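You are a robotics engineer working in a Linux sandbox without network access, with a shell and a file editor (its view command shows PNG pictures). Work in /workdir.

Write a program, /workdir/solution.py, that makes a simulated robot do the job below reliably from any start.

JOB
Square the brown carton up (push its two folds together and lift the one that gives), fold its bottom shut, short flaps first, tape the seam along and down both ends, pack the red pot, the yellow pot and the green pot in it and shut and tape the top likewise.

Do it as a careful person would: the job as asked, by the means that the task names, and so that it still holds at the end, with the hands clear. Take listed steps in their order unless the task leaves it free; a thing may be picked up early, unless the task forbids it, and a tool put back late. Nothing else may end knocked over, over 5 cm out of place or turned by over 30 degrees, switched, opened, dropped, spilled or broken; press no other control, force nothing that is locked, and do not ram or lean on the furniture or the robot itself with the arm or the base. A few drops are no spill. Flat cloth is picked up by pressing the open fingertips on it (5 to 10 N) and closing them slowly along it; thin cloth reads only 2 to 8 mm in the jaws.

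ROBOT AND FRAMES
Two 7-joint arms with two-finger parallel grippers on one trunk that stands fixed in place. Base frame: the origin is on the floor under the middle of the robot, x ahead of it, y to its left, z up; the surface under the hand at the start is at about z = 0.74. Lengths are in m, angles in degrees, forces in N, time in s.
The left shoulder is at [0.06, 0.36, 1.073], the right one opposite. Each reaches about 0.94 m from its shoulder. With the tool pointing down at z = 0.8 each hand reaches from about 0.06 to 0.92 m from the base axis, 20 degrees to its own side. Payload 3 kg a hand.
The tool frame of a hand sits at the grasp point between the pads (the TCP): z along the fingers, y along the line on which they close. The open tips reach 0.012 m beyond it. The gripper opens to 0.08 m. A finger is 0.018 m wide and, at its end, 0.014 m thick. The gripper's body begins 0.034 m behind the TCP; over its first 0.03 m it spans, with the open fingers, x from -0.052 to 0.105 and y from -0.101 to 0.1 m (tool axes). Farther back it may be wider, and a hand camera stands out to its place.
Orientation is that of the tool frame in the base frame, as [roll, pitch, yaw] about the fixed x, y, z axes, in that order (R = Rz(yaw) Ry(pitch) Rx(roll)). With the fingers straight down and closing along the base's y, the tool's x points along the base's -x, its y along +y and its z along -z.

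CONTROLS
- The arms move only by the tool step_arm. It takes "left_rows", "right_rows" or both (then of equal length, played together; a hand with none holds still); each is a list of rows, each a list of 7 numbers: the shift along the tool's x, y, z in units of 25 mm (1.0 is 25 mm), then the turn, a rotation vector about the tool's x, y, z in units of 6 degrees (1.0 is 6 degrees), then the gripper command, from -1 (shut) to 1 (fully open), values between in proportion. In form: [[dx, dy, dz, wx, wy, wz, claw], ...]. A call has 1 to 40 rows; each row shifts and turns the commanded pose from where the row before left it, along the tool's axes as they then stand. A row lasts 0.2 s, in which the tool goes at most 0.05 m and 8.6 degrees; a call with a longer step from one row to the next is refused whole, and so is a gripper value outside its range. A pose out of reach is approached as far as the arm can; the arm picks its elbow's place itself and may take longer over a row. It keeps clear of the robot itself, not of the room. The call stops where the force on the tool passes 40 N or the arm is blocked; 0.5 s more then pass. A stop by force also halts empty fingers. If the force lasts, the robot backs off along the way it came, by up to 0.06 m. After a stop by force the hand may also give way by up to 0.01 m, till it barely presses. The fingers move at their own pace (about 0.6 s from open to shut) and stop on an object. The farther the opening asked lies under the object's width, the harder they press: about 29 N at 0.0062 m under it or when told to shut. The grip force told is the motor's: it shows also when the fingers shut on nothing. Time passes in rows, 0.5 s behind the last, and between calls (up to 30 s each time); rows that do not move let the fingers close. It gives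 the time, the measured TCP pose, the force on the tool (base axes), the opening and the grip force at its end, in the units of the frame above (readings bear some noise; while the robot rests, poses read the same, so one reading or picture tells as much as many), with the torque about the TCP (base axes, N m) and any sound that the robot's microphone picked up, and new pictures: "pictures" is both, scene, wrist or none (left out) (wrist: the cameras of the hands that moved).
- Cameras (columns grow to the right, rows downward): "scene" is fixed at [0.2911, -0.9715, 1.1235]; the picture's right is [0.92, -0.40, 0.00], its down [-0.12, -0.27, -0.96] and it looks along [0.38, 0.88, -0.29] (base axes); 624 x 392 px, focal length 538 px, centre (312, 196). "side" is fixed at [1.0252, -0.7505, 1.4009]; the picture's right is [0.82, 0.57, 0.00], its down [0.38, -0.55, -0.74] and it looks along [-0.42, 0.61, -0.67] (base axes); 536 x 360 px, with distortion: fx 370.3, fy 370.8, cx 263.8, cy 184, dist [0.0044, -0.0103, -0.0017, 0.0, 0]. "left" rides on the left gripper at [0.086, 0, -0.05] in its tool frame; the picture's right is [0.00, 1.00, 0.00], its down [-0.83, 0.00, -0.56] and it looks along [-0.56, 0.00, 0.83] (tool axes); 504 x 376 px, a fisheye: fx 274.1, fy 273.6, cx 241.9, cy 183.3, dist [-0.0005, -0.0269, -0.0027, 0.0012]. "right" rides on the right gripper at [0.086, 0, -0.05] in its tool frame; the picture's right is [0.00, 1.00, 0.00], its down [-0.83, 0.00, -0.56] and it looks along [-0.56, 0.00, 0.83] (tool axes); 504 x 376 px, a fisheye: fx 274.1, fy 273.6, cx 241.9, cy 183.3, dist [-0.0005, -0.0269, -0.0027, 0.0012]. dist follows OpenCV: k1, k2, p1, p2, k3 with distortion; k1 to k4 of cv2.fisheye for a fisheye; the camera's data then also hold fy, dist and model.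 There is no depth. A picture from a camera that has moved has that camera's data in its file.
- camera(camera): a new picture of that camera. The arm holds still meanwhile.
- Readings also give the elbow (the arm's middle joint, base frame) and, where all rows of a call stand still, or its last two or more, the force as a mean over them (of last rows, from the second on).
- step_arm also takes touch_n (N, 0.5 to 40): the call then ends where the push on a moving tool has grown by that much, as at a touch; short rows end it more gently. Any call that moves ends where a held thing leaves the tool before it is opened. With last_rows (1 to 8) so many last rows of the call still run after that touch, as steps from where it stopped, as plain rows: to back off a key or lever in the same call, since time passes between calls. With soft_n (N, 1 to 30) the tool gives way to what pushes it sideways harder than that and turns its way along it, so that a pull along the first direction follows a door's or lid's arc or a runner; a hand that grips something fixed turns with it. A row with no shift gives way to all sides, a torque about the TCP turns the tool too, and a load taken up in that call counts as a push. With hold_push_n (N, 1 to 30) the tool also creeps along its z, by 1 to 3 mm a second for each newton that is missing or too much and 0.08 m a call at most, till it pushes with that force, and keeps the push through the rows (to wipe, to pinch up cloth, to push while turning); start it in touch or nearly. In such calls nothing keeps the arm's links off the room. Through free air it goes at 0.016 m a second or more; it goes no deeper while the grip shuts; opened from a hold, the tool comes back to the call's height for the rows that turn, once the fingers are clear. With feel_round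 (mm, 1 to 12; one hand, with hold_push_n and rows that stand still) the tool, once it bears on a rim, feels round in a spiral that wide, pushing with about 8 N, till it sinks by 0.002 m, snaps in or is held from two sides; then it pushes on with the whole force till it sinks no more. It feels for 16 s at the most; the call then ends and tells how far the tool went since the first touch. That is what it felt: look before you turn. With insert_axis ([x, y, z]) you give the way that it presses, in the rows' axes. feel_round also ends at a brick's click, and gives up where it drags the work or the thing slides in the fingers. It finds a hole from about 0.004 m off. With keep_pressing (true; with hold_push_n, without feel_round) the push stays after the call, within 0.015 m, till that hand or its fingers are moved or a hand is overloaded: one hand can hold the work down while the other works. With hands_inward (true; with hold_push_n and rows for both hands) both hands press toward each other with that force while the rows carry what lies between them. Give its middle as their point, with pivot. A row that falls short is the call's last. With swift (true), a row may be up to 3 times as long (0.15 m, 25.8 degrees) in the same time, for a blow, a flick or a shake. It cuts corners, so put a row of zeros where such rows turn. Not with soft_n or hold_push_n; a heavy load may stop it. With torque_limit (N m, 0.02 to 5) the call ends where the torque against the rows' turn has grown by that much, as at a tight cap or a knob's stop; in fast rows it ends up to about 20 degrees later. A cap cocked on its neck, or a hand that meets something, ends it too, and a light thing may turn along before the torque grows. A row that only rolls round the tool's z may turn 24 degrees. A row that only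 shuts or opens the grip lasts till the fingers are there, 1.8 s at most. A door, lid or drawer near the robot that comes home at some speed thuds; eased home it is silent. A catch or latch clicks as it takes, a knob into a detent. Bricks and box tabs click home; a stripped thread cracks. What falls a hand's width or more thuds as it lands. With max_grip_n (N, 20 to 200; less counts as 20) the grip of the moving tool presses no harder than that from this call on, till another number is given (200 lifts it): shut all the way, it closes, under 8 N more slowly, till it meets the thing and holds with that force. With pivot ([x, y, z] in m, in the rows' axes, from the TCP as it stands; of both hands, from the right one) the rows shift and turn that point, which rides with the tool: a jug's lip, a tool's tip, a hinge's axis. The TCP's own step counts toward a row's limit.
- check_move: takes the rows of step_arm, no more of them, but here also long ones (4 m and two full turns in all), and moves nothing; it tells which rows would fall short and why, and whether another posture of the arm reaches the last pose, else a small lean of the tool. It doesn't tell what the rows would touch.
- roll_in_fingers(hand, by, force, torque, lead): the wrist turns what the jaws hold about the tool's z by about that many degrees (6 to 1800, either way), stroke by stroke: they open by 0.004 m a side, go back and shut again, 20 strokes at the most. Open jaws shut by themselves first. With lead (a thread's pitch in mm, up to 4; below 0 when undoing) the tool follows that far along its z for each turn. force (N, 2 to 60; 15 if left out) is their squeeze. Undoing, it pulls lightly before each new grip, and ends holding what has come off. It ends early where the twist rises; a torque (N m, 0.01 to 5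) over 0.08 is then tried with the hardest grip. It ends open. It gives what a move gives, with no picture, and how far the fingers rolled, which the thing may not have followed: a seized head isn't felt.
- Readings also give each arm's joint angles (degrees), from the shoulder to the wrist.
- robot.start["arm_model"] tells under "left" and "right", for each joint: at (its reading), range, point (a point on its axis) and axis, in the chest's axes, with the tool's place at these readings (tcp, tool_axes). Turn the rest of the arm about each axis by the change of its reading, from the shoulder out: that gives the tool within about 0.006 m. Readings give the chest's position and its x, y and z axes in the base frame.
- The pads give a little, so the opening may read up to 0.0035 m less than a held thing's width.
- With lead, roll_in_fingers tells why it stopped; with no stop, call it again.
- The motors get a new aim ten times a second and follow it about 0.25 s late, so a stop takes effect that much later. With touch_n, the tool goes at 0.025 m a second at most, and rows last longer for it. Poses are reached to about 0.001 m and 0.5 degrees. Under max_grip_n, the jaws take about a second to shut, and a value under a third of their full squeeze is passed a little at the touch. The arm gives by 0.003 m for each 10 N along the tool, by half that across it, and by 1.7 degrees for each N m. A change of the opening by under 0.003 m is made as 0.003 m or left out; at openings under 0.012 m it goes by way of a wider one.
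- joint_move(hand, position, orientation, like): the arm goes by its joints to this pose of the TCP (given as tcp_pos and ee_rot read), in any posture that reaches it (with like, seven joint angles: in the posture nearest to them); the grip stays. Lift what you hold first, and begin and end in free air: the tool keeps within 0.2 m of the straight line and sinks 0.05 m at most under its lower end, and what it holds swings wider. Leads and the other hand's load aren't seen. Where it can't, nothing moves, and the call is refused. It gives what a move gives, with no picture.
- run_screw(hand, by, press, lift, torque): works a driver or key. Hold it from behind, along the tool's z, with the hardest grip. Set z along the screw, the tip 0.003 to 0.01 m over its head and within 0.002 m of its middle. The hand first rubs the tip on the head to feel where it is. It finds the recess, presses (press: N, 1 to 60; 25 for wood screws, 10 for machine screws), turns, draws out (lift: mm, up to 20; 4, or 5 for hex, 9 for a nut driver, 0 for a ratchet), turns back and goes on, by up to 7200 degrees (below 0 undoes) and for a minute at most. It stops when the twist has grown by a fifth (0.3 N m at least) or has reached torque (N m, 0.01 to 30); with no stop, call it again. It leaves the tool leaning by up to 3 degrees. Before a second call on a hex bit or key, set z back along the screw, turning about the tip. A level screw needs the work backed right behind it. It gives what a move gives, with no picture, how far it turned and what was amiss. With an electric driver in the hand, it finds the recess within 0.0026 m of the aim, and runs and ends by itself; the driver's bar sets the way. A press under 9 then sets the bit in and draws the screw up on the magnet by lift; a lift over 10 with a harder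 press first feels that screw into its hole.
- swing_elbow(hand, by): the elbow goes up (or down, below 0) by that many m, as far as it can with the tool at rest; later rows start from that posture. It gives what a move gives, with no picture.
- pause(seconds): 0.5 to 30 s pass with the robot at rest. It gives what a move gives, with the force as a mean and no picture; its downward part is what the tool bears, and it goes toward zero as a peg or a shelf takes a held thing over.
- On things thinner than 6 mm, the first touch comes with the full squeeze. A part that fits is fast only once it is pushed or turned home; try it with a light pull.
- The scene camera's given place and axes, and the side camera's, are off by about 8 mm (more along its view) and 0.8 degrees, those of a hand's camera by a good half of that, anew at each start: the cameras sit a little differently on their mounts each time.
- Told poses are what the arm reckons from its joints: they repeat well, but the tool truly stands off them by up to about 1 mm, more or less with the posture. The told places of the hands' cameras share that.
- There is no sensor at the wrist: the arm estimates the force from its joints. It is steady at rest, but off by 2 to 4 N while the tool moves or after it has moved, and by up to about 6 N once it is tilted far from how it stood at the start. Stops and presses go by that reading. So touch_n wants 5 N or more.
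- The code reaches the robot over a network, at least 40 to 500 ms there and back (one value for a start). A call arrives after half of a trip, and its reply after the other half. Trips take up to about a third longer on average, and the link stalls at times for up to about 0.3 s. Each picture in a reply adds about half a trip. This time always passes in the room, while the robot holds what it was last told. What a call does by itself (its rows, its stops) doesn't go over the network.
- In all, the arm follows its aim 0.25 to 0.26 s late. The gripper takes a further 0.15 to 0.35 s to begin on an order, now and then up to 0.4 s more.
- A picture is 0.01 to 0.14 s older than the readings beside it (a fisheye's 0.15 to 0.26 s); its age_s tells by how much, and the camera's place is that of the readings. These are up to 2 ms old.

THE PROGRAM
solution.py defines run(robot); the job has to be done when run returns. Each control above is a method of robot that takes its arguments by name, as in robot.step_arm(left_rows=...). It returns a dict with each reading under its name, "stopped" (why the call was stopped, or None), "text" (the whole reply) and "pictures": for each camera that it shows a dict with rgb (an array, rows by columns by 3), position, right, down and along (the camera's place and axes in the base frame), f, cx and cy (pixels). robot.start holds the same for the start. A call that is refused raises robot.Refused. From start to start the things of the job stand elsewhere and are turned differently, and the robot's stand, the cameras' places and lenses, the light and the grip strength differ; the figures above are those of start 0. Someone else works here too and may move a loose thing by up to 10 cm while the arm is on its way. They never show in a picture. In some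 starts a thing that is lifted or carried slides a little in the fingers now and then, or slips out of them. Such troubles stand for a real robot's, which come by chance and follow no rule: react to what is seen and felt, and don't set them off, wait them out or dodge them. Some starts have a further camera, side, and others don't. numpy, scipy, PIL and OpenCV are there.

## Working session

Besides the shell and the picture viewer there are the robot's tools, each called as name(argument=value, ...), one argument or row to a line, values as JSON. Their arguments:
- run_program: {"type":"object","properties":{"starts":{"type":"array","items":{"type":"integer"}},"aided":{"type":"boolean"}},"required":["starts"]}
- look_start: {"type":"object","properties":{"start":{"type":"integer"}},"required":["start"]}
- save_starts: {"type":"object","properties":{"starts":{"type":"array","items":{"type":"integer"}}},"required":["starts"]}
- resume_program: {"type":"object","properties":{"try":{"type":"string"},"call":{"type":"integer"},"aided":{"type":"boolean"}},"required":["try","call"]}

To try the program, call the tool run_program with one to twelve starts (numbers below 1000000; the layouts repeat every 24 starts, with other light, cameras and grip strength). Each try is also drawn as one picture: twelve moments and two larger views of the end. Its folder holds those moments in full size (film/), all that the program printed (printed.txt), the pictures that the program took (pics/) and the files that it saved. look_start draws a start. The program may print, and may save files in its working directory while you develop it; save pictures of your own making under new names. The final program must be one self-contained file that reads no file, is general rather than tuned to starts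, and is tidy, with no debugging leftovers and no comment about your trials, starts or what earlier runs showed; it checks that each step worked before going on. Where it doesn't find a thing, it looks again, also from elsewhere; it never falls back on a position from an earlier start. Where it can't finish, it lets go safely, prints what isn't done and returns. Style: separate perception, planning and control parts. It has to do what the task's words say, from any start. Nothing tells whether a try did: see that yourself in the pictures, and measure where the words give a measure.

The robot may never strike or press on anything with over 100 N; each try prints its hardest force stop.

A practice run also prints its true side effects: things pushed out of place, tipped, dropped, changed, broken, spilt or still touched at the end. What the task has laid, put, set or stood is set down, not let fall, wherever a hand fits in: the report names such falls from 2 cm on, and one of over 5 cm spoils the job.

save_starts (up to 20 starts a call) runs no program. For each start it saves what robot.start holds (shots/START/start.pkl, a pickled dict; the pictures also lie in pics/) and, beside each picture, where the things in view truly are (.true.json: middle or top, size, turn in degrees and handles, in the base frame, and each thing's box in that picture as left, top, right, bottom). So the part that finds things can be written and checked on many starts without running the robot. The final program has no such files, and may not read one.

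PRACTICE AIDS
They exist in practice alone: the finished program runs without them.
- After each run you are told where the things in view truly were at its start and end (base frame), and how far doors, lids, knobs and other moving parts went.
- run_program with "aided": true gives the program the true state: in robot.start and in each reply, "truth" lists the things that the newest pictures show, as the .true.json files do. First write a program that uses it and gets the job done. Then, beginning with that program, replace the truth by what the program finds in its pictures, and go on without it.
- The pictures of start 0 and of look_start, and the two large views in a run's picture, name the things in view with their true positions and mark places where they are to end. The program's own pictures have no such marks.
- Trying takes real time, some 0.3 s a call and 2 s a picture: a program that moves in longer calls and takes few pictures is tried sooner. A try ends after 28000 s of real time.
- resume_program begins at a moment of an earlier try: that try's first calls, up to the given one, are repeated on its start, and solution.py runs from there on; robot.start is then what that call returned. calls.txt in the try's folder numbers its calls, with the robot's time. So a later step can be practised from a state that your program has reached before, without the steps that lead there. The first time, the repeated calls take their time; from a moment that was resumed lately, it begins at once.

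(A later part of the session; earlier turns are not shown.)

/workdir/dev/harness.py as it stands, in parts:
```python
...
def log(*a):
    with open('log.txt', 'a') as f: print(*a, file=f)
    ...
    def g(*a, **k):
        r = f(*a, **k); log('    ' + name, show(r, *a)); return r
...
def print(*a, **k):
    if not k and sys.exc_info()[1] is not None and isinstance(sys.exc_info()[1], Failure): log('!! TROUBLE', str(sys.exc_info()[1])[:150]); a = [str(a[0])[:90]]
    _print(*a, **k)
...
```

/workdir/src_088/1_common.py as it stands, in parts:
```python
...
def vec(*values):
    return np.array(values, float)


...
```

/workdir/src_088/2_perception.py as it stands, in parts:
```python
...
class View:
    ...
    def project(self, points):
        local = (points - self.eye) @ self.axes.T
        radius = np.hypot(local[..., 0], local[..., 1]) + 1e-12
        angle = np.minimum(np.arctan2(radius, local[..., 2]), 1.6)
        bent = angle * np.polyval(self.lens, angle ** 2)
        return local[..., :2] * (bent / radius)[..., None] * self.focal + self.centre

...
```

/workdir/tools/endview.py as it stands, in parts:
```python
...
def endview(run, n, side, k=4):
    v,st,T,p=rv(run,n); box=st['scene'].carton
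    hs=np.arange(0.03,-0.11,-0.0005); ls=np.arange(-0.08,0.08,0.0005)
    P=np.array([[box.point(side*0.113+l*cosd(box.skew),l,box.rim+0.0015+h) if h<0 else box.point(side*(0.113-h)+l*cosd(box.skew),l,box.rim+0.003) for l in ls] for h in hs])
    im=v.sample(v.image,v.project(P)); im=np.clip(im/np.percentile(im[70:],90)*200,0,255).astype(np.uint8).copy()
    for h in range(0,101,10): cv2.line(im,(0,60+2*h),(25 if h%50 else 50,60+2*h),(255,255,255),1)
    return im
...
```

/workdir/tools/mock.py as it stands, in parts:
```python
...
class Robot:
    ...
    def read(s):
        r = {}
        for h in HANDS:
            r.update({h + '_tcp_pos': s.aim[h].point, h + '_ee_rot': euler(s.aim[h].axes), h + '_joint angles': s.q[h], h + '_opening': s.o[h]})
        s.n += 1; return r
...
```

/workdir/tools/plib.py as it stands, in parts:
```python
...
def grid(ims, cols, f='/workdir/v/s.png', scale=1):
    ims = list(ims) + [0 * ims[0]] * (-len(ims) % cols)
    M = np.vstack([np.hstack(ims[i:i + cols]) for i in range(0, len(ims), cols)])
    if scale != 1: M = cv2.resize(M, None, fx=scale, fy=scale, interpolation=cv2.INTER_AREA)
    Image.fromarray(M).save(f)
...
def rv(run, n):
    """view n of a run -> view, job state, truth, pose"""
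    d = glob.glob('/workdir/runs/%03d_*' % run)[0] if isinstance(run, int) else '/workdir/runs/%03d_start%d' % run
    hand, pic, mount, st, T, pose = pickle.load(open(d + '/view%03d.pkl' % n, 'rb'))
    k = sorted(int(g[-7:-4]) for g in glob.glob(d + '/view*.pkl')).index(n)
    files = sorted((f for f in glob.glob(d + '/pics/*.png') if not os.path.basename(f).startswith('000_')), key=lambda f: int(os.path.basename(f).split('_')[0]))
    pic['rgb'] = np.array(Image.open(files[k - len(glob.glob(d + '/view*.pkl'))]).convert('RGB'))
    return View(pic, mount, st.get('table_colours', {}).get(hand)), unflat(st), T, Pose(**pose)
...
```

View /workdir/runs/088_start64/film.png

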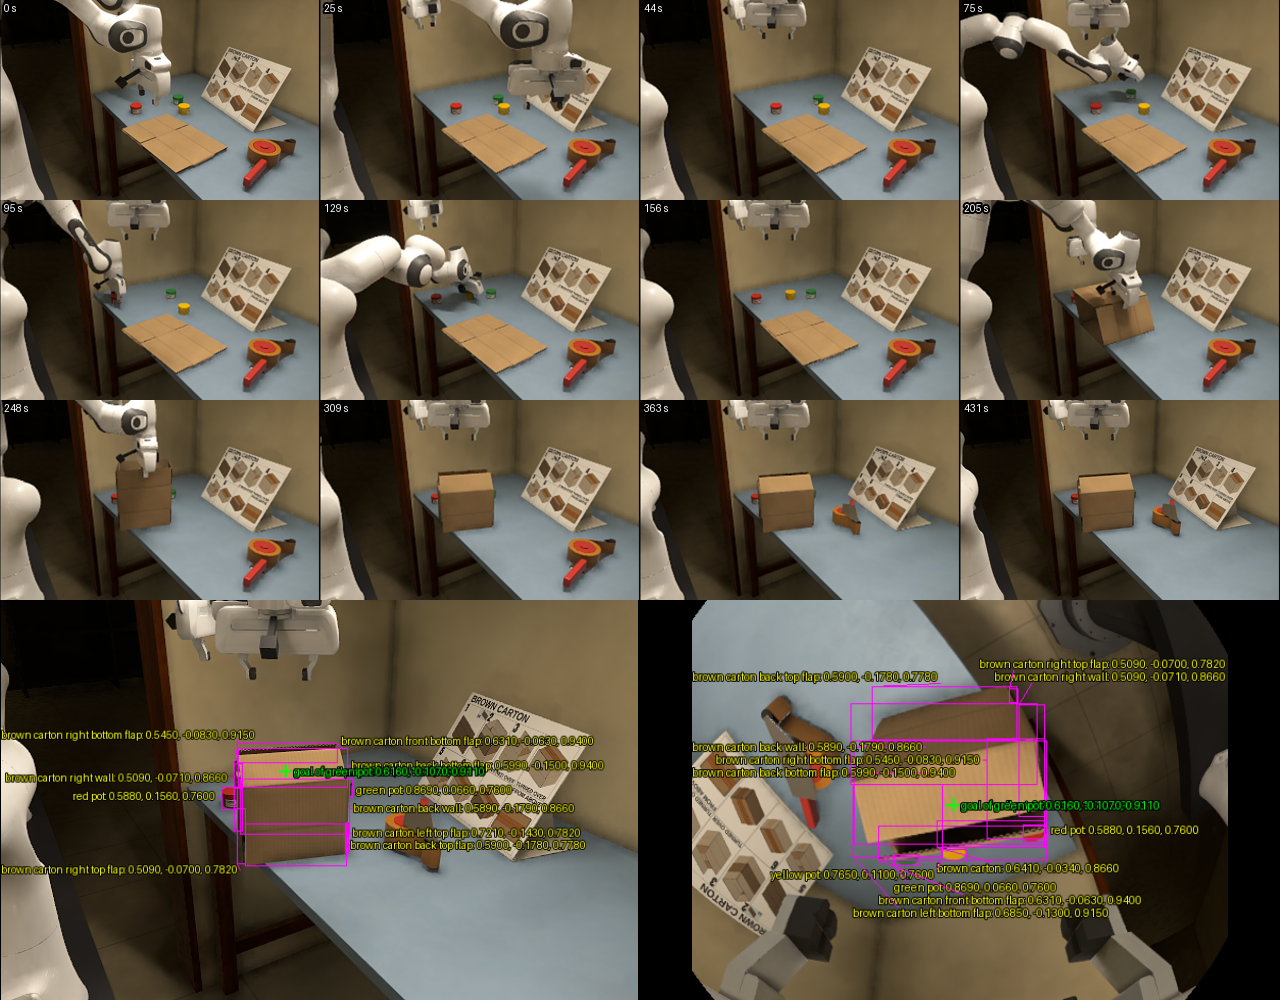

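```bash
cd /workdir && for f in runs/*/log.txt; do grep -q "(right hand): the held thing left" $f && { echo "## $f"; grep -n -A14 "FAIL.*(right hand): the held thing left" $f | grep -E "FAIL.*held thing|find_gun" | sed -E 's/.*(stopped[^:]*):.*/\1/; s/.*find_gun/  find_gun/' | uniq | head -8; grep -m1 find_gun $f | sed -E 's/.*find_gun/  home/'; }; done 2>/dev/null | cut -c1-120; echo; for r in 079 088; do echo $r $(grep -c "REFUSED" runs/${r}_*/log.txt | sed 's/.*start//; s/.log.txt//'); done; echo; grep -h "left hand): the held thing left" runs/*/log.txt | grep FAIL | sed -E 's/.*(stopped[^:]*):.*/\1/' | sort | uniq -c; for s in 60 65 48 50 53 57 58 61 64 70 73 75; do echo $s $(grep -oE "o21.[0-9] +G[0-9]+" runs/088_start$s/log.txt | head -1) $(grep -oE "^ +tilt [0-9]+" runs/088_start$s/log.txt) ; done
```

```text
## runs/060_start33/log.txt
stopped in row 7 (right hand)
  find_gun None | [[0.6, -0.64, 0.769]] 10.0
  find_gun T(0.5730 -0.7002 23.7) | [[0.6, -0.64, 0.769]] 10.0
  find_gun T(0.5740 -0.7000 24.1) | [[0.573, -0.7, 0.769]] 24.0
  home T(0.6041 -0.6483 9.3) | None None
## runs/063_start31/log.txt
stopped in row 4 (right hand)
  find_gun None | [[0.746, -0.762, 0.769]] 74.0
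  find_gun T(0.7465 -0.7594 73.5) | [[0.746, -0.762, 0.769]] 74.0
  find_gun T(0.7465 -0.7602 73.4) | [[0.746, -0.762, 0.769]] 74.0
stopped in row 9 (right hand)
  find_gun None | [[0.745, -0.761, 0.769]] 74.0
  find_gun T(0.7377 -0.7694 65.9) | [[0.745, -0.761, 0.769]] 74.0
  find_gun T(0.7378 -0.7704 65.7) | [[0.737, -0.772, 0.769]] 66.0
  home T(0.6437 -0.5881 9.9) | None None
## runs/063_start32/log.txt
stopped in row 4 (right hand)
  find_gun None | [[1.014, -0.338, 0.772]] 119.0
  home T(0.6480 -0.4961 10.0) | None None
## runs/088_start64/log.txt
stopped (right hand)
  find_gun None | [[0.952, -0.17, 0.761]] -134.0
  home T(0.7194 -0.6393 16.8) | None None

079 27:0 34:0 35:1 39:7 41:1 42:0
088 48:0 50:2 53:4 57:0 58:0 60:1 61:0 64:2 65:0 70:0 73:0 75:0

      1 stopped in row 3 (left hand)
      1 stopped in row 4 (left hand)
      4 stopped in row 5 (left hand)
      3 stopped in row 6 (left hand)
      1 stopped in row 8 (left hand)
60 tilt 40 tilt 35
65 o21.9 G37 tilt 45 tilt 30
48 tilt 45 tilt 45
50 o21.9 G40 tilt 45 tilt 45
53 o21.8 G38 tilt 45 tilt 45
57 o21.8 G41 tilt 45 tilt 45
58 o21.8 G34 tilt 45 tilt 35
61 o21.9 G43 tilt 45 tilt 40
64 o21.8 G44 tilt 45
70 o21.9 G38 tilt 45 tilt 40
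73 o21.8 G32 tilt 40 tilt 30
75 tilt 30 tilt 20
```

```bash
cd /workdir && grep -B7 -m1 "FAIL.*(right hand): the held" runs/063_start32/log.txt | cut -c1-150; echo; grep -B4 "FAIL.*(right hand): the held" runs/063_start31/log.txt | cut -c1-130; echo; awk '/== 7 /,/TROUBLE/' runs/088_start64/log.txt | tail -5 | cut -c1-330; sed -n 208,214p runs/088_start64/calls.txt; python3 tools/summ.py 56-88 | grep -E "####|SLID" | grep -B1 SLID | cut -c1-130; grep -h "grip(hand, 0)" runs/088_start{60,48,75}/log.txt | grep -oE "o2[0-9.]+ +G[0-9]+"
```

```text
 #144 cam r ov0.99 #145 271s grip(hand, 0) r lag[0.3 0.3 0.4] F[-4 0 2] o22.0   G22
 INHAND red ta [-30.  17.  -0.] tilt 0 #146 cam r #147 274s ["lift"], 0.025) r lag[0.9 0.3 0.0] F[-2 1 -3] o22.0 roller[ 0.9 -0.2  1.4]  
    handle_width 158.0
 INHAND red ta [-31.  18.  -0.] tilt 0 #148 cam r    handle_width 158.0
 INHAND red ta [-30.  17.  -0.] tilt 0 #151 cam l ov0.99 #152 282s creep(list(plan.values())[1]) l lag[-0.5 0.2 0.1] F[0 -2 1] o69.9 roller[ 0.2 -0.  
 INHAND red ta [-30.  17.  -0.] tilt 0 #153 cam l ov0.99 #154 285s hold["press"], 0.008) l lag[-0.3 1.3 -9.4] F[-3 1 19] o68.1 roller[ 0.6 -0.1  0.3] 
 INHAND red ta [-31.  18.  -0.] tilt 90 #157 cam r    handle_width 162.5
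  #158 FAIL step_arm a move was cut short: stopped in row 4 (right hand): the held thing left the tool; the commanded pose is now the measured one

 #219 381s ["down"], 0.005) r lag[3.0 -1.7 -1.7] F[-9 4 -3] o21.8 roller[ 4.7 -2.4  0.4] rip 
 #220 386s ["cut"], 0.004, 3) r lag[2.4 -0.9 -0.5] F[-8 3 -4] o22.4 roller[ 5.1 -2.4  0.8] snap 
 #221 390s ["off"], 0.012) r lag[0.5 0.3 -0.3] F[-2 0 -5] o21.8 roller[-0.4  0.4 -0.5]  
 #222 392s hold["off"]) l lag[-0.3 -0.4 -0.1] F[0 -2 -2] o79.9 roller[-0.1  0.2  0. ]  
 INHAND red ta [-29.  17.   1.] tilt 0 #225 cam r  #226 FAIL step_arm a move was cut short: stopped in row 4 (right hand): the hel
--
    taped 1.00
 #264 cam r ov0.95    find_gun T(0.7465 -0.7602 73.4) | [[0.746, -0.762, 0.769]] 74.0
 #265 451s creep(plan["grip"]) r lag[0.9 0.2 0.2] F[0 0 2] o60.1   
 #266 cam r ov0.99 #267 453s grip(hand, 0) r lag[1.0 0.2 0.0] F[1 -1 2] o21.8   G36
 INHAND red ta [-29.  17.   0.] tilt 0 #268 cam r  #269 FAIL step_arm a move was cut short: stopped in row 9 (right hand): the hel
--
 #532 903s ["down"], 0.005) r lag[2.1 -0.7 -0.7] F[-4 2 -3] o21.8 roller[ 3.2 -1.3  0.7] rip 
 #533 908s ["cut"], 0.004, 3) r lag[3.0 -0.8 -0.6] F[-8 3 -4] o22.1 roller[ 5.2 -2.   0.5] snap, rip, snap, rip, snap 
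 #534 912s ["off"], 0.012) r lag[1.0 0.4 -0.5] F[-1 2 -5] o21.8 roller[ 0.6  0.3 -0.5]  
 #535 914s hold["off"]) l lag[-0.1 -0.2 -0.3] F[-0 -1 -3] o79.9 roller[-0.1  0.2 -0.5]  
 INHAND red ta [-30.  16.   1.] tilt 0 #538 cam r  #539 FAIL step_arm a move was cut short: stopped in row 11 (right hand): the he

 INHAND red ta [-31.  17.   1.] tilt 0 #211 cam r    handle_width 187.0
    tilt 45
  #211 FAIL joint_move the robot refused a move: it found no way there; nothing moved REFUSED right {'left': [35.0, 26.0, 9.0, 104.0, -5.0, 50.0, 27.0], 'right': [-15.0, 55.0, -7.0, 67.0, 7.0, 59.0, -39.0]} [-54.0, 47.0, 69.0, 100.0, 65.0, 47.0, 59.0] [0.769, -0.224, 1.13]
  #213 FAIL joint_move a move was cut short: stopped (right hand): the held thing left the tool; the commanded pose is now the measured one REFUSED right {'left': [35.0, 26.0, 9.0, 103.0, -5.0, 50.0, 26.0], 'right': [-49.0, 46.0, 59.0, 96.0, 58.0, 48.0, 54.0]} [-54.0, 47.0, 69.0, 100.0, 65.0, 47.0, 59.0] [0.769, -0.224, 1.13]
!! TROUBLE a move was cut short: stopped (right hand): the held thing left the tool; the commanded pose is now the measured one
208 334.0 s step_arm
209 334.1 s camera
210 335.8 s step_arm
211 335.9 s camera
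212 339.0 s joint_move
213 341.0 s joint_move
214 343.2 s step_arm
##### 056_start46
   7@174 #209 SLID red ta [-40.0, 18.0, -1.0]->[-39.0, 17.0, -4.0] tilt 4
--
##### 056_start25
   7@199 #233 SLID red ta [-40.0, 17.0, 0.0]->[-38.0, 18.0, -4.0] tilt 7
--
##### 056_start27
   7@216 #251 SLID red ta [-39.0, 17.0, 10.0]->[-39.0, 18.0, 13.0] tilt 17
##### 058_start27
    #223 SLID red ta [-40.0, 18.0, -0.0]->[-39.0, 18.0, 11.0] tilt 15
    #234 SLID red ta [-38.0, 18.0, 13.0]->[-40.0, 18.0, -12.0] tilt 0
    #236 SLID red ta [-40.0, 18.0, -12.0]->[-42.0, 18.0, -3.0] tilt 12
    #247 SLID red ta [-42.0, 18.0, -4.0]->[-47.0, 19.0, -14.0] tilt 0
    #260 SLID red ta [-47.0, 18.0, -14.0]->[-39.0, 18.0, -7.0] tilt 0
    #262 SLID red ta [-39.0, 18.0, -7.0]->[-40.0, 18.0, 4.0] tilt 15
    #273 SLID red ta [-40.0, 18.0, 4.0]->[-36.0, 19.0, -0.0] tilt 0
##### 059_start27
    #223 SLID red ta [-46.0, 18.0, -12.0]->[-48.0, 18.0, -3.0] tilt 12
    #234 SLID red ta [-47.0, 18.0, -3.0]->[-48.0, 19.0, -12.0] tilt 0
    #238 SLID red ta [-47.0, 18.0, -11.0]->[-48.0, 19.0, -7.0] tilt 6
    #260 SLID red ta [-47.0, 19.0, -8.0]->[-46.0, 19.0, -12.0] tilt 0
    #262 SLID red ta [-46.0, 19.0, -12.0]->[-48.0, 18.0, -3.0] tilt 12
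    #273 SLID red ta [-48.0, 18.0, -3.0]->[-52.0, 19.0, -16.0] tilt 0
    #286 SLID red ta [-52.0, 18.0, -15.0]->[-32.0, 18.0, 0.0] tilt 0
    #299 SLID red ta [-31.0, 18.0, 0.0]->[-28.0, 19.0, -0.0] tilt 0
##### 060_start33
   1@25 #40 SLID yellow [-0.0, 0.0, 7.0]->[-13.0, -0.0, 24.0] tilt 0
   10@354 #382 SLID red po [-5.0, 0.0, 4.0]->[-8.0, -0.0, 13.0] tilt 0
--
##### 063_start34
   7@199 #387 SLID red ta [-30.0, 19.0, -0.0]->[-29.0, 16.0, 1.0] tilt 90
   7@199 #423 SLID red ta [-29.0, 16.0, 1.0]->[-25.0, 3.0, 4.0] tilt 7
   15@610 #625 SLID red ta [-31.0, 19.0, 0.0]->[-29.0, 18.0, 5.0] tilt 9
   15@610 #647 SLID red ta [-29.0, 18.0, 5.0]->[-29.0, 18.0, -0.0] tilt 0
   15@610 #717 SLID red ta [-29.0, 17.0, 1.0]->[-32.0, 19.0, 1.0] tilt 2
   15@610 #764 SLID red ta [-32.0, 19.0, 1.0]->[-29.0, 19.0, 0.0] tilt 0
   15@610 #803 SLID red ta [-29.0, 17.0, 1.0]->[-25.0, 15.0, 4.0] tilt 7
   15@610 #839 SLID red ta [-25.0, 15.0, 4.0]->[-29.0, 18.0, -0.0] tilt 0
   15@610 #848 SLID red ta [-30.0, 19.0, -1.0]->[-29.0, 17.0, 3.0] tilt 95
--
##### 063_start28
   10@303 #332 SLID red po [-5.0, 0.0, 5.0]->[-9.0, 0.0, 12.0] tilt 0
##### 063_start41
   7@199 #343 SLID red ta [-30.0, 17.0, 1.0]->[-30.0, 17.0, 6.0] tilt 9
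--
##### 063_start42
   15@403 #608 SLID red ta [-29.0, 17.0, -1.0]->[-25.0, 2.0, 3.0] tilt 5
   15@403 #644 SLID red ta [-25.0, 2.0, 3.0]->[-30.0, 17.0, 0.0] tilt 0
--
##### 063_start29
   12@346 #378 SLID green  [-5.0, 1.0, 5.0]->[-4.0, -0.0, 14.0] tilt 0
--
##### 064_start41
   7@199 #254 SLID red ta [-28.0, 17.0, 1.0]->[-28.0, 18.0, 6.0] tilt 12
##### 065_start41
   7@199 #238 SLID red ta [-30.0, 18.0, 1.0]->[-34.0, 18.0, 2.0] tilt 5
   7@199 #274 SLID red ta [-34.0, 18.0, 2.0]->[-30.0, 17.0, 0.0] tilt 0
   7@199 #321 SLID red ta [-29.0, 18.0, 3.0]->[-29.0, 17.0, 0.0] tilt 0
   7@199 #323 SLID red ta [-29.0, 17.0, 0.0]->[-29.0, 18.0, 3.0] tilt 6
   7@199 #362 SLID red ta [-29.0, 17.0, 4.0]->[-29.0, 18.0, -0.0] tilt 0
--
##### 079_start34
   15@408 #429 SLID red ta [-31.0, 19.0, 1.0]->[-31.0, 16.0, 2.0] tilt 91
--
##### 079_start39
   15@503 #524 SLID red ta [-31.0, 17.0, 0.0]->[-30.0, 17.0, 5.0] tilt 98
##### 079_start41
   7@186 #206 SLID red ta [-29.0, 17.0, 1.0]->[-29.0, 17.0, 6.0] tilt 9
   7@186 #244 SLID red ta [-29.0, 17.0, 6.0]->[-30.0, 18.0, 0.0] tilt 0
   7@186 #246 SLID red ta [-30.0, 18.0, 0.0]->[-30.0, 18.0, 4.0] tilt 7
   7@186 #301 SLID red ta [-30.0, 17.0, 4.0]->[-30.0, 17.0, 1.0] tilt 0
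--
##### 081_start41
   7@194 #345 SLID red ta [-29.0, 18.0, 2.0]->[-30.0, 17.0, -1.0] tilt 0
o22.0   G44
o22.0   G44
o22.0   G20
o22.0   G20
o22.0   G23
o22.0   G23
```

```bash
cd /workdir
python3 - <<'E'
import re,glob
for d in sorted(glob.glob('/workdir/runs/088_*')):
    t=open(d+'/log.txt').read(); out=[]
    for m in re.finditer(r'\["press"\], 0.004\) l lag\[([^\]]*)\] F\[([^\]]*)\][^\n]*\n[^\n]*?ov(\S+)[^\n]*find_carton B\((\S+) (\S+) (\S+) [^\n]*yaw (\S+) tilt \S+ M \[ *(\S+) +(\S+)',t):
        x,y,yaw,ty,tx,tyy=map(float,m.group(4,5,6,7,8,9))
        out.append('F%s ov%s d(%.1f %.1f %.1f)'%(m.group(2).split()[-1],m.group(3),(x-tx)*1e3,(y-tyy)*1e3,(yaw-ty+90)%180-90))
    ph=[ (len(re.findall(r'taping.plan\(\)\[phase\]',p))) for p in t.split('    tilt ')[1:]]
    ovs=sorted(float(x) for x in re.findall(r'cam r ov(\S+) #',t))[:2]
    print(d[-2:],out,ph,ovs)
E
cat tools/endview.py | head -20; grep -E "taped" runs/088_start75/log.txt | cut -c1-80 | tail -6
```

```text
48 ['F16 ov1.00 d(0.7 1.3 0.5)', 'F17 ov1.00 d(-0.6 1.1 -0.6)'] [5, 6] [0.97, 0.98]
50 ['F18 ov1.00 d(0.3 0.5 -0.4)', 'F17 ov1.00 d(-0.6 1.1 -0.2)'] [3, 3] [0.98, 0.98]
53 ['F18 ov0.99 d(0.7 -0.7 0.9)', 'F18 ov1.00 d(0.5 -0.5 -0.7)'] [3, 3] [0.97, 0.98]
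57 ['F17 ov1.00 d(0.3 1.3 0.8)', 'F19 ov1.00 d(0.3 1.5 0.4)'] [4, 3] [0.97, 0.99]
58 ['F18 ov0.99 d(1.9 -0.4 0.2)', 'F17 ov0.99 d(0.4 -1.1 0.3)'] [4, 4] [0.97, 0.97]
60 ['F17 ov0.99 d(-0.3 -0.1 0.8)', 'F14 ov1.00 d(-0.4 0.1 0.2)'] [3, 3] [0.98, 0.98]
61 ['F18 ov0.98 d(0.6 0.7 0.0)', 'F15 ov0.99 d(0.4 0.8 -0.2)'] [3, 4] [0.97, 0.97]
64 ['F16 ov0.99 d(0.6 0.4 -0.3)'] [0] [0.97, 0.98]
65 ['F18 ov0.99 d(0.9 0.6 -0.1)', 'F19 ov0.99 d(1.1 0.9 -0.3)'] [3, 3] [0.96, 0.97]
70 ['F19 ov0.99 d(1.2 0.0 -0.6)', 'F18 ov0.99 d(1.1 0.9 -0.8)'] [3, 3] [0.97, 0.98]
73 ['F15 ov0.99 d(-0.6 0.6 0.4)', 'F16 ov1.00 d(-1.3 0.7 0.8)'] [3, 3] [0.97, 0.97]
75 ['F20 ov1.00 d(1.8 0.3 -0.2)', 'F23 ov0.99 d(1.7 0.9 -0.6)'] [5, 6] [0.97, 0.97]
exec(open('/workdir/tools/plib.py').read())
def endview(run, n, side, k=4):
    v,st,T,p=rv(run,n); box=st['scene'].carton
    hs=np.arange(0.03,-0.11,-0.0005); ls=np.arange(-0.08,0.08,0.0005)
    P=np.array([[box.point(side*0.113+l*cosd(box.skew),l,box.rim+0.0015+h) if h<0 else box.point(side*(0.113-h)+l*cosd(box.skew),l,box.rim+0.003) for l in ls] for h in hs])
    im=v.sample(v.image,v.project(P)); im=np.clip(im/np.percentile(im[70:],90)*200,0,255).astype(np.uint8).copy()
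    for h in range(0,101,10): cv2.line(im,(0,60+2*h),(25 if h%50 else 50,60+2*h),(255,255,255),1)
    return im
if __name__=='__main__':
    n=max(int(g[-7:-4]) for g in glob.glob('/workdir/runs/073*/view*.pkl'))
    grid([endview(73,n,1),endview((65,41),418,1),endview((65,41),413,-1)],3)
 #251 cam l #252 cam r    taped 1.00
 #255 cam l #260 cam r    taped 1.00
    taped 1.00
 #461 cam l #462 cam r    taped 1.00
 #465 cam l #470 cam r    taped 1.00
    taped 1.00
```

```bash
cd /workdir && cat > tools/tails.py <<'E'
import sys as _s; _a=_s.argv[1:]
__name__='x'; exec(open('/workdir/tools/endview.py').read())
import re
ims=[]
for a in _a[1:]:
    run=(int(_a[0]),int(a)); t=open('/workdir/runs/%03d_start%d/log.txt'%run).read()
    for l,r in re.findall(r'#(\d+) cam l[^\n]*?#(\d+) cam r    taped [\d.]+\n    taped',t):
        ims+=[endview(run,int(r),1),endview(run,int(l),-1)]
grid(ims,4,scale=.75)
E
python3 tools/tails.py 88 75 48 60
```

```text
(no output)
```

View /workdir/v/s.png

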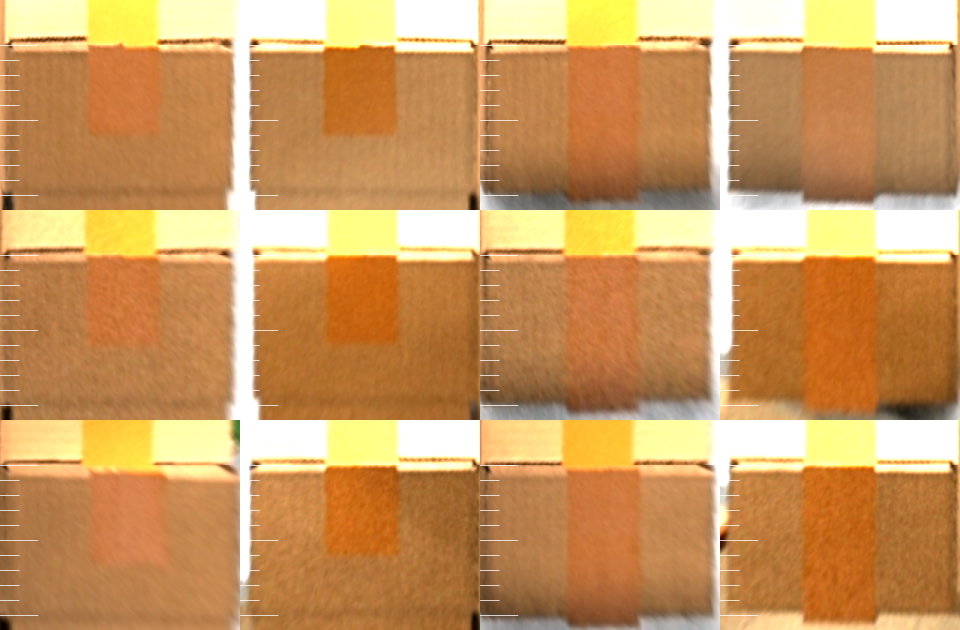

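```bash
cd /workdir; python3 - <<'E'
__name__='x'
exec(open('/workdir/tools/plib.py').read())
import re
ims=[]
def crop(run,n,c):
    v,st,T,p=rv(run,n); u=v.project(vec(*c)).astype(int); im=np.clip(v.image*(150,165,170),0,255).astype(np.uint8)
    x=int(np.clip(u[0]-75,0,504-150)); y=int(np.clip(u[1]-75,0,376-150))
    return cv2.resize(im[y:y+150,x:x+150],None,fx=2.5,fy=2.5,interpolation=cv2.INTER_CUBIC),T
for n in (222,227,233,226):
    im,T=crop((88,64),n,(.87,-.25,.77)); ims.append(im)
print(T['red tape gun'], T.get('leaflet'))
ns=sorted(int(g[-7:-4]) for g in glob.glob('/workdir/runs/063_start32/view*.pkl'))
print([n for n in ns if n>158][:8])
for n in [n for n in ns if n>158][:4]:
    im,T=crop((63,32),n,(.96,-.25,.78)); ims.append(im)
print(T['red tape gun'], T.get('leaflet'))
grid(ims,4)
E
```

```text
{'name': 'red tape gun', 'centre': [0.874, -0.225, 0.767], 'size': [0.307, 0.125, 0.058], 'yaw': -134.0, 'tilt': 176, 'foot_top_z': [0.727, 0.808], 'handles': [[0.952, -0.17, 0.761]]} {'name': 'leaflet', 'centre': [1.077, -0.237, 0.873], 'size': [0.42, 0.193, 0.265], 'yaw': -99.0, 'tilt': 0, 'foot_top_z': [0.74, 1.005]}
[164, 165, 166, 167, 171, 172, 178, 181]
{'name': 'red tape gun', 'centre': [0.97, -0.256, 0.789], 'size': [0.307, 0.125, 0.058], 'yaw': 119.0, 'tilt': 90, 'foot_top_z': [0.676, 0.903], 'handles': [[1.014, -0.338, 0.772]]} None
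```

View /workdir/v/s.png

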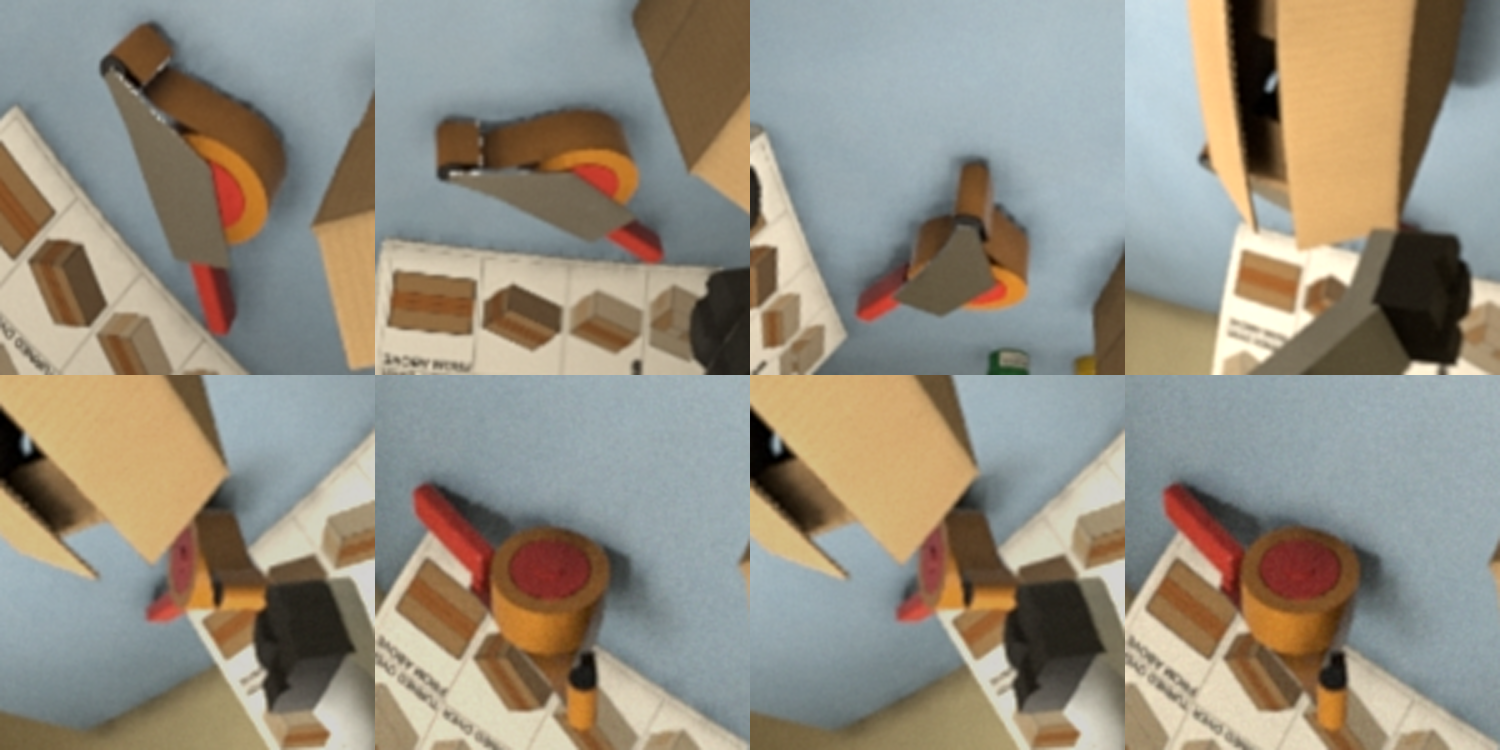

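run_program(
  starts=[100,102,103,104,107,110,111,114,115,116,117,119],
  aided=true,
)

```text
start 100: the program ran to its end; ended at 815 s after 459 calls; force stops 0; side effects: none; picture: runs/089_start100/film.png
truly, at the start (base frame, m): brown carton middle [0.696, -0.239, 0.742], turned -86.0 degrees; red pot middle [0.655, -0.051, 0.76], turned 163.0 degrees; brown carton inside top [0.652, -0.242, 0.818], turned -86.0 degrees; yellow pot middle [0.653, 0.148, 0.76], turned -127.0 degrees; green pot middle [0.753, 0.142, 0.76], turned -152.0 degrees; brown carton left bottom flap middle [0.609, -0.21, 0.748], turned to 0.0 degrees (shut 90.0, open 0.0); brown carton front bottom flap middle [0.608, -0.245, 0.742], turned to 0.0 degrees (shut 90.0, open 0.0); brown carton back bottom flap middle [0.618, -0.395, 0.751], turned to 0.0 degrees (shut 90.0, open 0.0); brown carton left wall middle [0.694, -0.204, 0.748], turned to 2.0 degrees (shut 90.0, open 0.0); brown carton right bottom flap middle [0.625, -0.429, 0.744], turned to -0.0 degrees (shut 90.0, open 0.0); brown carton back wall middle [0.707, -0.388, 0.751], turned to 178.0 degrees (shut 90.0, open 0.0); brown carton right wall middle [0.709, -0.424, 0.744], turned to 2.0 degrees (shut 90.0, open 0.0); brown carton left top flap middle [0.779, -0.198, 0.748], turned to 0.0 degrees (shut 90.0, open 0.0); brown carton front top flap middle [0.785, -0.233, 0.742], turned to 0.0 degrees (shut 90.0, open 0.0); brown carton back top flap middle [0.796, -0.382, 0.751], turned to 0.0 degrees (shut 90.0, open 0.0); brown carton right top flap middle [0.794, -0.418, 0.744], turned to -0.0 degrees (shut 90.0, open 0.0)
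truly, at the end (base frame, m): brown carton middle [0.616, 0.033, 0.792], turned -15.0 degrees; red pot middle [0.592, 0.009, 0.765], turned 1.0 degrees; brown carton inside top [0.596, -0.041, 0.748], turned -15.0 degrees; yellow pot middle [0.567, -0.081, 0.765], turned -143.0 degrees; green pot middle [0.612, -0.044, 0.765], turned -118.0 degrees; brown carton left top flap middle [0.525, -0.022, 0.839], turned to 90.0 degrees (shut 90.0, open 0.0); brown carton front top flap middle [0.606, -0.004, 0.843], turned to 90.3 degrees (shut 90.0, open 0.0); brown carton back top flap middle [0.586, -0.079, 0.843], turned to 90.2 degrees (shut 90.0, open 0.0); brown carton left wall middle [0.488, -0.012, 0.792], turned to 89.8 degrees (shut 90.0, open 0.0); brown carton back wall middle [0.576, -0.115, 0.792], turned to 90.2 degrees (shut 90.0, open 0.0); brown carton right top flap middle [0.667, -0.061, 0.839], turned to 90.1 degrees (shut 90.0, open 0.0); brown carton left bottom flap middle [0.525, -0.022, 0.745], turned to 89.7 degrees (shut 90.0, open 0.0); brown carton right wall middle [0.704, -0.071, 0.792], turned to 89.8 degrees (shut 90.0, open 0.0); brown carton front bottom flap middle [0.606, -0.004, 0.742], turned to 90.0 degrees (shut 90.0, open 0.0); brown carton back bottom flap middle [0.586, -0.079, 0.742], turned to 90.0 degrees (shut 90.0, open 0.0)
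truly, parts that move: brown carton left bottom flap turns from 90 (shut) to 0 (open) degrees: 0 at the start, 0 to 158 on the way, 89.7 at the end; brown carton front bottom flap turns from 90 (shut) to 0 (open) degrees: 0 at the start, -4.5 to 90.4 on the way, 90 at the end; brown carton back bottom flap turns from 90 (shut) to 0 (open) degrees: 0 at the start, -4 to 90.4 on the way, 90 at the end; brown carton left wall turns from 90 (shut) to 0 (open) degrees: 2 at the start, 2 to 135 on the way, 89.8 at the end; brown carton right bottom flap turns from 90 (shut) to 0 (open) degrees: -0 at the start, -0 to 165.3 on the way, 89.7 at the end; brown carton back wall turns from 90 (shut) to 0 (open) degrees: 178 at the start, 45 to 178 on the way, 90.2 at the end; brown carton right wall turns from 90 (shut) to 0 (open) degrees: 2 at the start, 2 to 135 on the way, 89.8 at the end; brown carton left top flap turns from 90 (shut) to 0 (open) degrees: 0 at the start, 0 to 160.8 on the way, 90 at the end
done 459 calls

start 102: the program ran to its end; ended at 929 s after 476 calls; force stops 0; side effects: none; picture: runs/089_start102/film.png
truly, at the start (base frame, m): brown carton middle [0.62, -0.145, 0.742], turned -90.0 degrees; red pot middle [0.74, 0.18, 0.76], turned 10.0 degrees; brown carton inside top [0.575, -0.145, 0.818], turned -90.0 degrees; yellow pot middle [0.798, 0.011, 0.76], turned -132.0 degrees; green pot middle [0.5, 0.101, 0.76], turned 128.0 degrees; brown carton back bottom flap middle [0.531, -0.295, 0.751], turned to 0.0 degrees (shut 90.0, open 0.0); brown carton right bottom flap middle [0.535, -0.33, 0.744], turned to -0.0 degrees (shut 90.0, open 0.0); brown carton front bottom flap middle [0.531, -0.145, 0.742],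 turned to 0.0 degrees (shut 90.0, open 0.0); brown carton left bottom flap middle [0.535, -0.11, 0.748], turned to 0.0 degrees (shut 90.0, open 0.0); brown carton back wall middle [0.62, -0.295, 0.751], turned to 178.0 degrees (shut 90.0, open 0.0); brown carton right wall middle [0.62, -0.33, 0.744], turned to 2.0 degrees (shut 90.0, open 0.0); brown carton left wall middle [0.62, -0.11, 0.748], turned to 2.0 degrees (shut 90.0, open 0.0); brown carton back top flap middle [0.709, -0.295, 0.751], turned to 0.0 degrees (shut 90.0, open 0.0); brown carton right top flap middle [0.705, -0.33, 0.744], turned to -0.0 degrees (shut 90.0, open 0.0); brown carton front top flap middle [0.709, -0.145, 0.742], turned to 0.0 degrees (shut 90.0, open 0.0); brown carton left top flap middle [0.705, -0.11, 0.748], turned to 0.0 degrees (shut 90.0, open 0.0)
truly, at the end (base frame, m): brown carton middle [0.622, 0.027, 0.792], turned -14.0 degrees; brown carton inside top [0.603, -0.047, 0.748], turned -14.0 degrees; yellow pot middle [0.575, -0.089, 0.766], turned -128.0 degrees; green pot middle [0.619, -0.051, 0.765], turned 130.0 degrees; brown carton left top flap middle [0.533, -0.029, 0.839], turned to 90.0 degrees (shut 90.0, open 0.0); brown carton front top flap middle [0.612, -0.01, 0.843], turned to 90.3 degrees (shut 90.0, open 0.0); brown carton back top flap middle [0.597, -0.086, 0.843], turned to 90.2 degrees (shut 90.0, open 0.0); brown carton left wall middle [0.496, -0.02, 0.792], turned to 88.7 degrees (shut 90.0, open 0.0); brown carton back wall middle [0.587, -0.123, 0.792], turned to 91.3 degrees (shut 90.0, open 0.0); brown carton right top flap middle [0.676, -0.066, 0.839], turned to 90.0 degrees (shut 90.0, open 0.0); brown carton left bottom flap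 middle [0.533, -0.029, 0.745], turned to 89.7 degrees (shut 90.0, open 0.0); brown carton front bottom flap middle [0.612, -0.01, 0.742], turned to 90.0 degrees (shut 90.0, open 0.0); brown carton back bottom flap middle [0.597, -0.086, 0.742], turned to 90.0 degrees (shut 90.0, open 0.0)
truly, parts that move: brown carton back bottom flap turns from 90 (shut) to 0 (open) degrees: 0 at the start, -3.7 to 90.4 on the way, 90 at the end; brown carton right bottom flap turns from 90 (shut) to 0 (open) degrees: -0 at the start, -0 to 164.3 on the way, 89.7 at the end; brown carton front bottom flap turns from 90 (shut) to 0 (open) degrees: 0 at the start, -3.8 to 90.4 on the way, 90 at the end; brown carton left bottom flap turns from 90 (shut) to 0 (open) degrees: 0 at the start, 0 to 161.1 on the way, 89.7 at the end; brown carton back wall turns from 90 (shut) to 0 (open) degrees: 178 at the start, 45 to 178 on the way, 91.3 at the end; brown carton right wall turns from 90 (shut) to 0 (open) degrees: 2 at the start, 2 to 135 on the way, 88.7 at the end; brown carton left wall turns from 90 (shut) to 0 (open) degrees: 2 at the start, 2 to 135 on the way, 88.7 at the end; brown carton back top flap turns from 90 (shut) to 0 (open) degrees: 0 at the start, -102.6 to 90.4 on the way, 90.2 at the end
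done 476 calls

start 103: the program ran to its end; ended at 852 s after 478 calls; force stops 0; side effects: none; picture: runs/089_start103/film.png
truly, at the start (base frame, m): brown carton middle [0.72, -0.145, 0.742], turned -90.0 degrees; red pot middle [0.743, 0.135, 0.76], turned -24.0 degrees; brown carton inside top [0.675, -0.145, 0.818], turned -90.0 degrees; yellow pot middle [0.77, 0.009, 0.76], turned -3.0 degrees; green pot middle [0.639, 0.145, 0.76], turned -177.0 degrees; brown carton back bottom flap middle [0.631, -0.295, 0.751], turned to 0.0 degrees (shut 90.0, open 0.0); brown carton right bottom flap middle [0.635, -0.33, 0.744], turned to -0.0 degrees (shut 90.0, open 0.0); brown carton front bottom flap middle [0.631, -0.145, 0.742], turned to 0.0 degrees (shut 90.0, open 0.0); brown carton left bottom flap middle [0.635, -0.11, 0.748], turned to 0.0 degrees (shut 90.0, open 0.0); brown carton back wall middle [0.72, -0.295, 0.751], turned to 178.0 degrees (shut 90.0, open 0.0); brown carton right wall middle [0.72, -0.33, 0.744], turned to 2.0 degrees (shut 90.0, open 0.0); brown carton left wall middle [0.72, -0.11, 0.748], turned to 2.0 degrees (shut 90.0, open 0.0); brown carton back top flap middle [0.809, -0.295, 0.751], turned to 0.0 degrees (shut 90.0, open 0.0); brown carton right top flap middle [0.805, -0.33, 0.744], turned to -0.0 degrees (shut 90.0, open 0.0); brown carton front top flap middle [0.809, -0.145, 0.742], turned to 0.0 degrees (shut 90.0, open 0.0); brown carton left top flap middle [0.805, -0.11, 0.748], turned to 0.0 degrees (shut 90.0, open 0.0)
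truly, at the end (base frame, m): brown carton middle [0.633, 0.028, 0.792], turned -15.0 degrees; red pot middle [0.608, 0.005, 0.766], turned 98.0 degrees; brown carton inside top [0.614, -0.046, 0.748], turned -15.0 degrees; yellow pot middle [0.585, -0.086, 0.766], turned -77.0 degrees; green pot middle [0.629, -0.049, 0.765], turned -174.0 degrees; brown carton left top flap middle [0.543, -0.027, 0.839], turned to 90.2 degrees (shut 90.0, open 0.0); brown carton front top flap middle [0.624, -0.009, 0.843], turned to 90.3 degrees (shut 90.0, open 0.0); brown carton back top flap middle [0.605, -0.084, 0.843], turned to 90.2 degrees (shut 90.0, open 0.0); brown carton left wall middle [0.506, -0.018, 0.792], turned to 89.4 degrees (shut 90.0, open 0.0); brown carton back wall middle [0.595, -0.121, 0.792], turned to 90.6 degrees (shut 90.0, open 0.0); brown carton right top flap middle [0.686, -0.065, 0.839], turned to 90.2 degrees (shut 90.0, open 0.0); brown carton left bottom flap middle [0.543, -0.027, 0.745], turned to 89.7 degrees (shut 90.0, open 0.0); brown carton right wall middle [0.722, -0.075, 0.792], turned to 89.4 degrees (shut 90.0, open 0.0); brown carton front bottom flap middle [0.624, -0.009, 0.742], turned to 90.0 degrees (shut 90.0, open 0.0); brown carton back bottom flap middle [0.605, -0.084, 0.742], turned to 90.0 degrees (shut 90.0, open 0.0)
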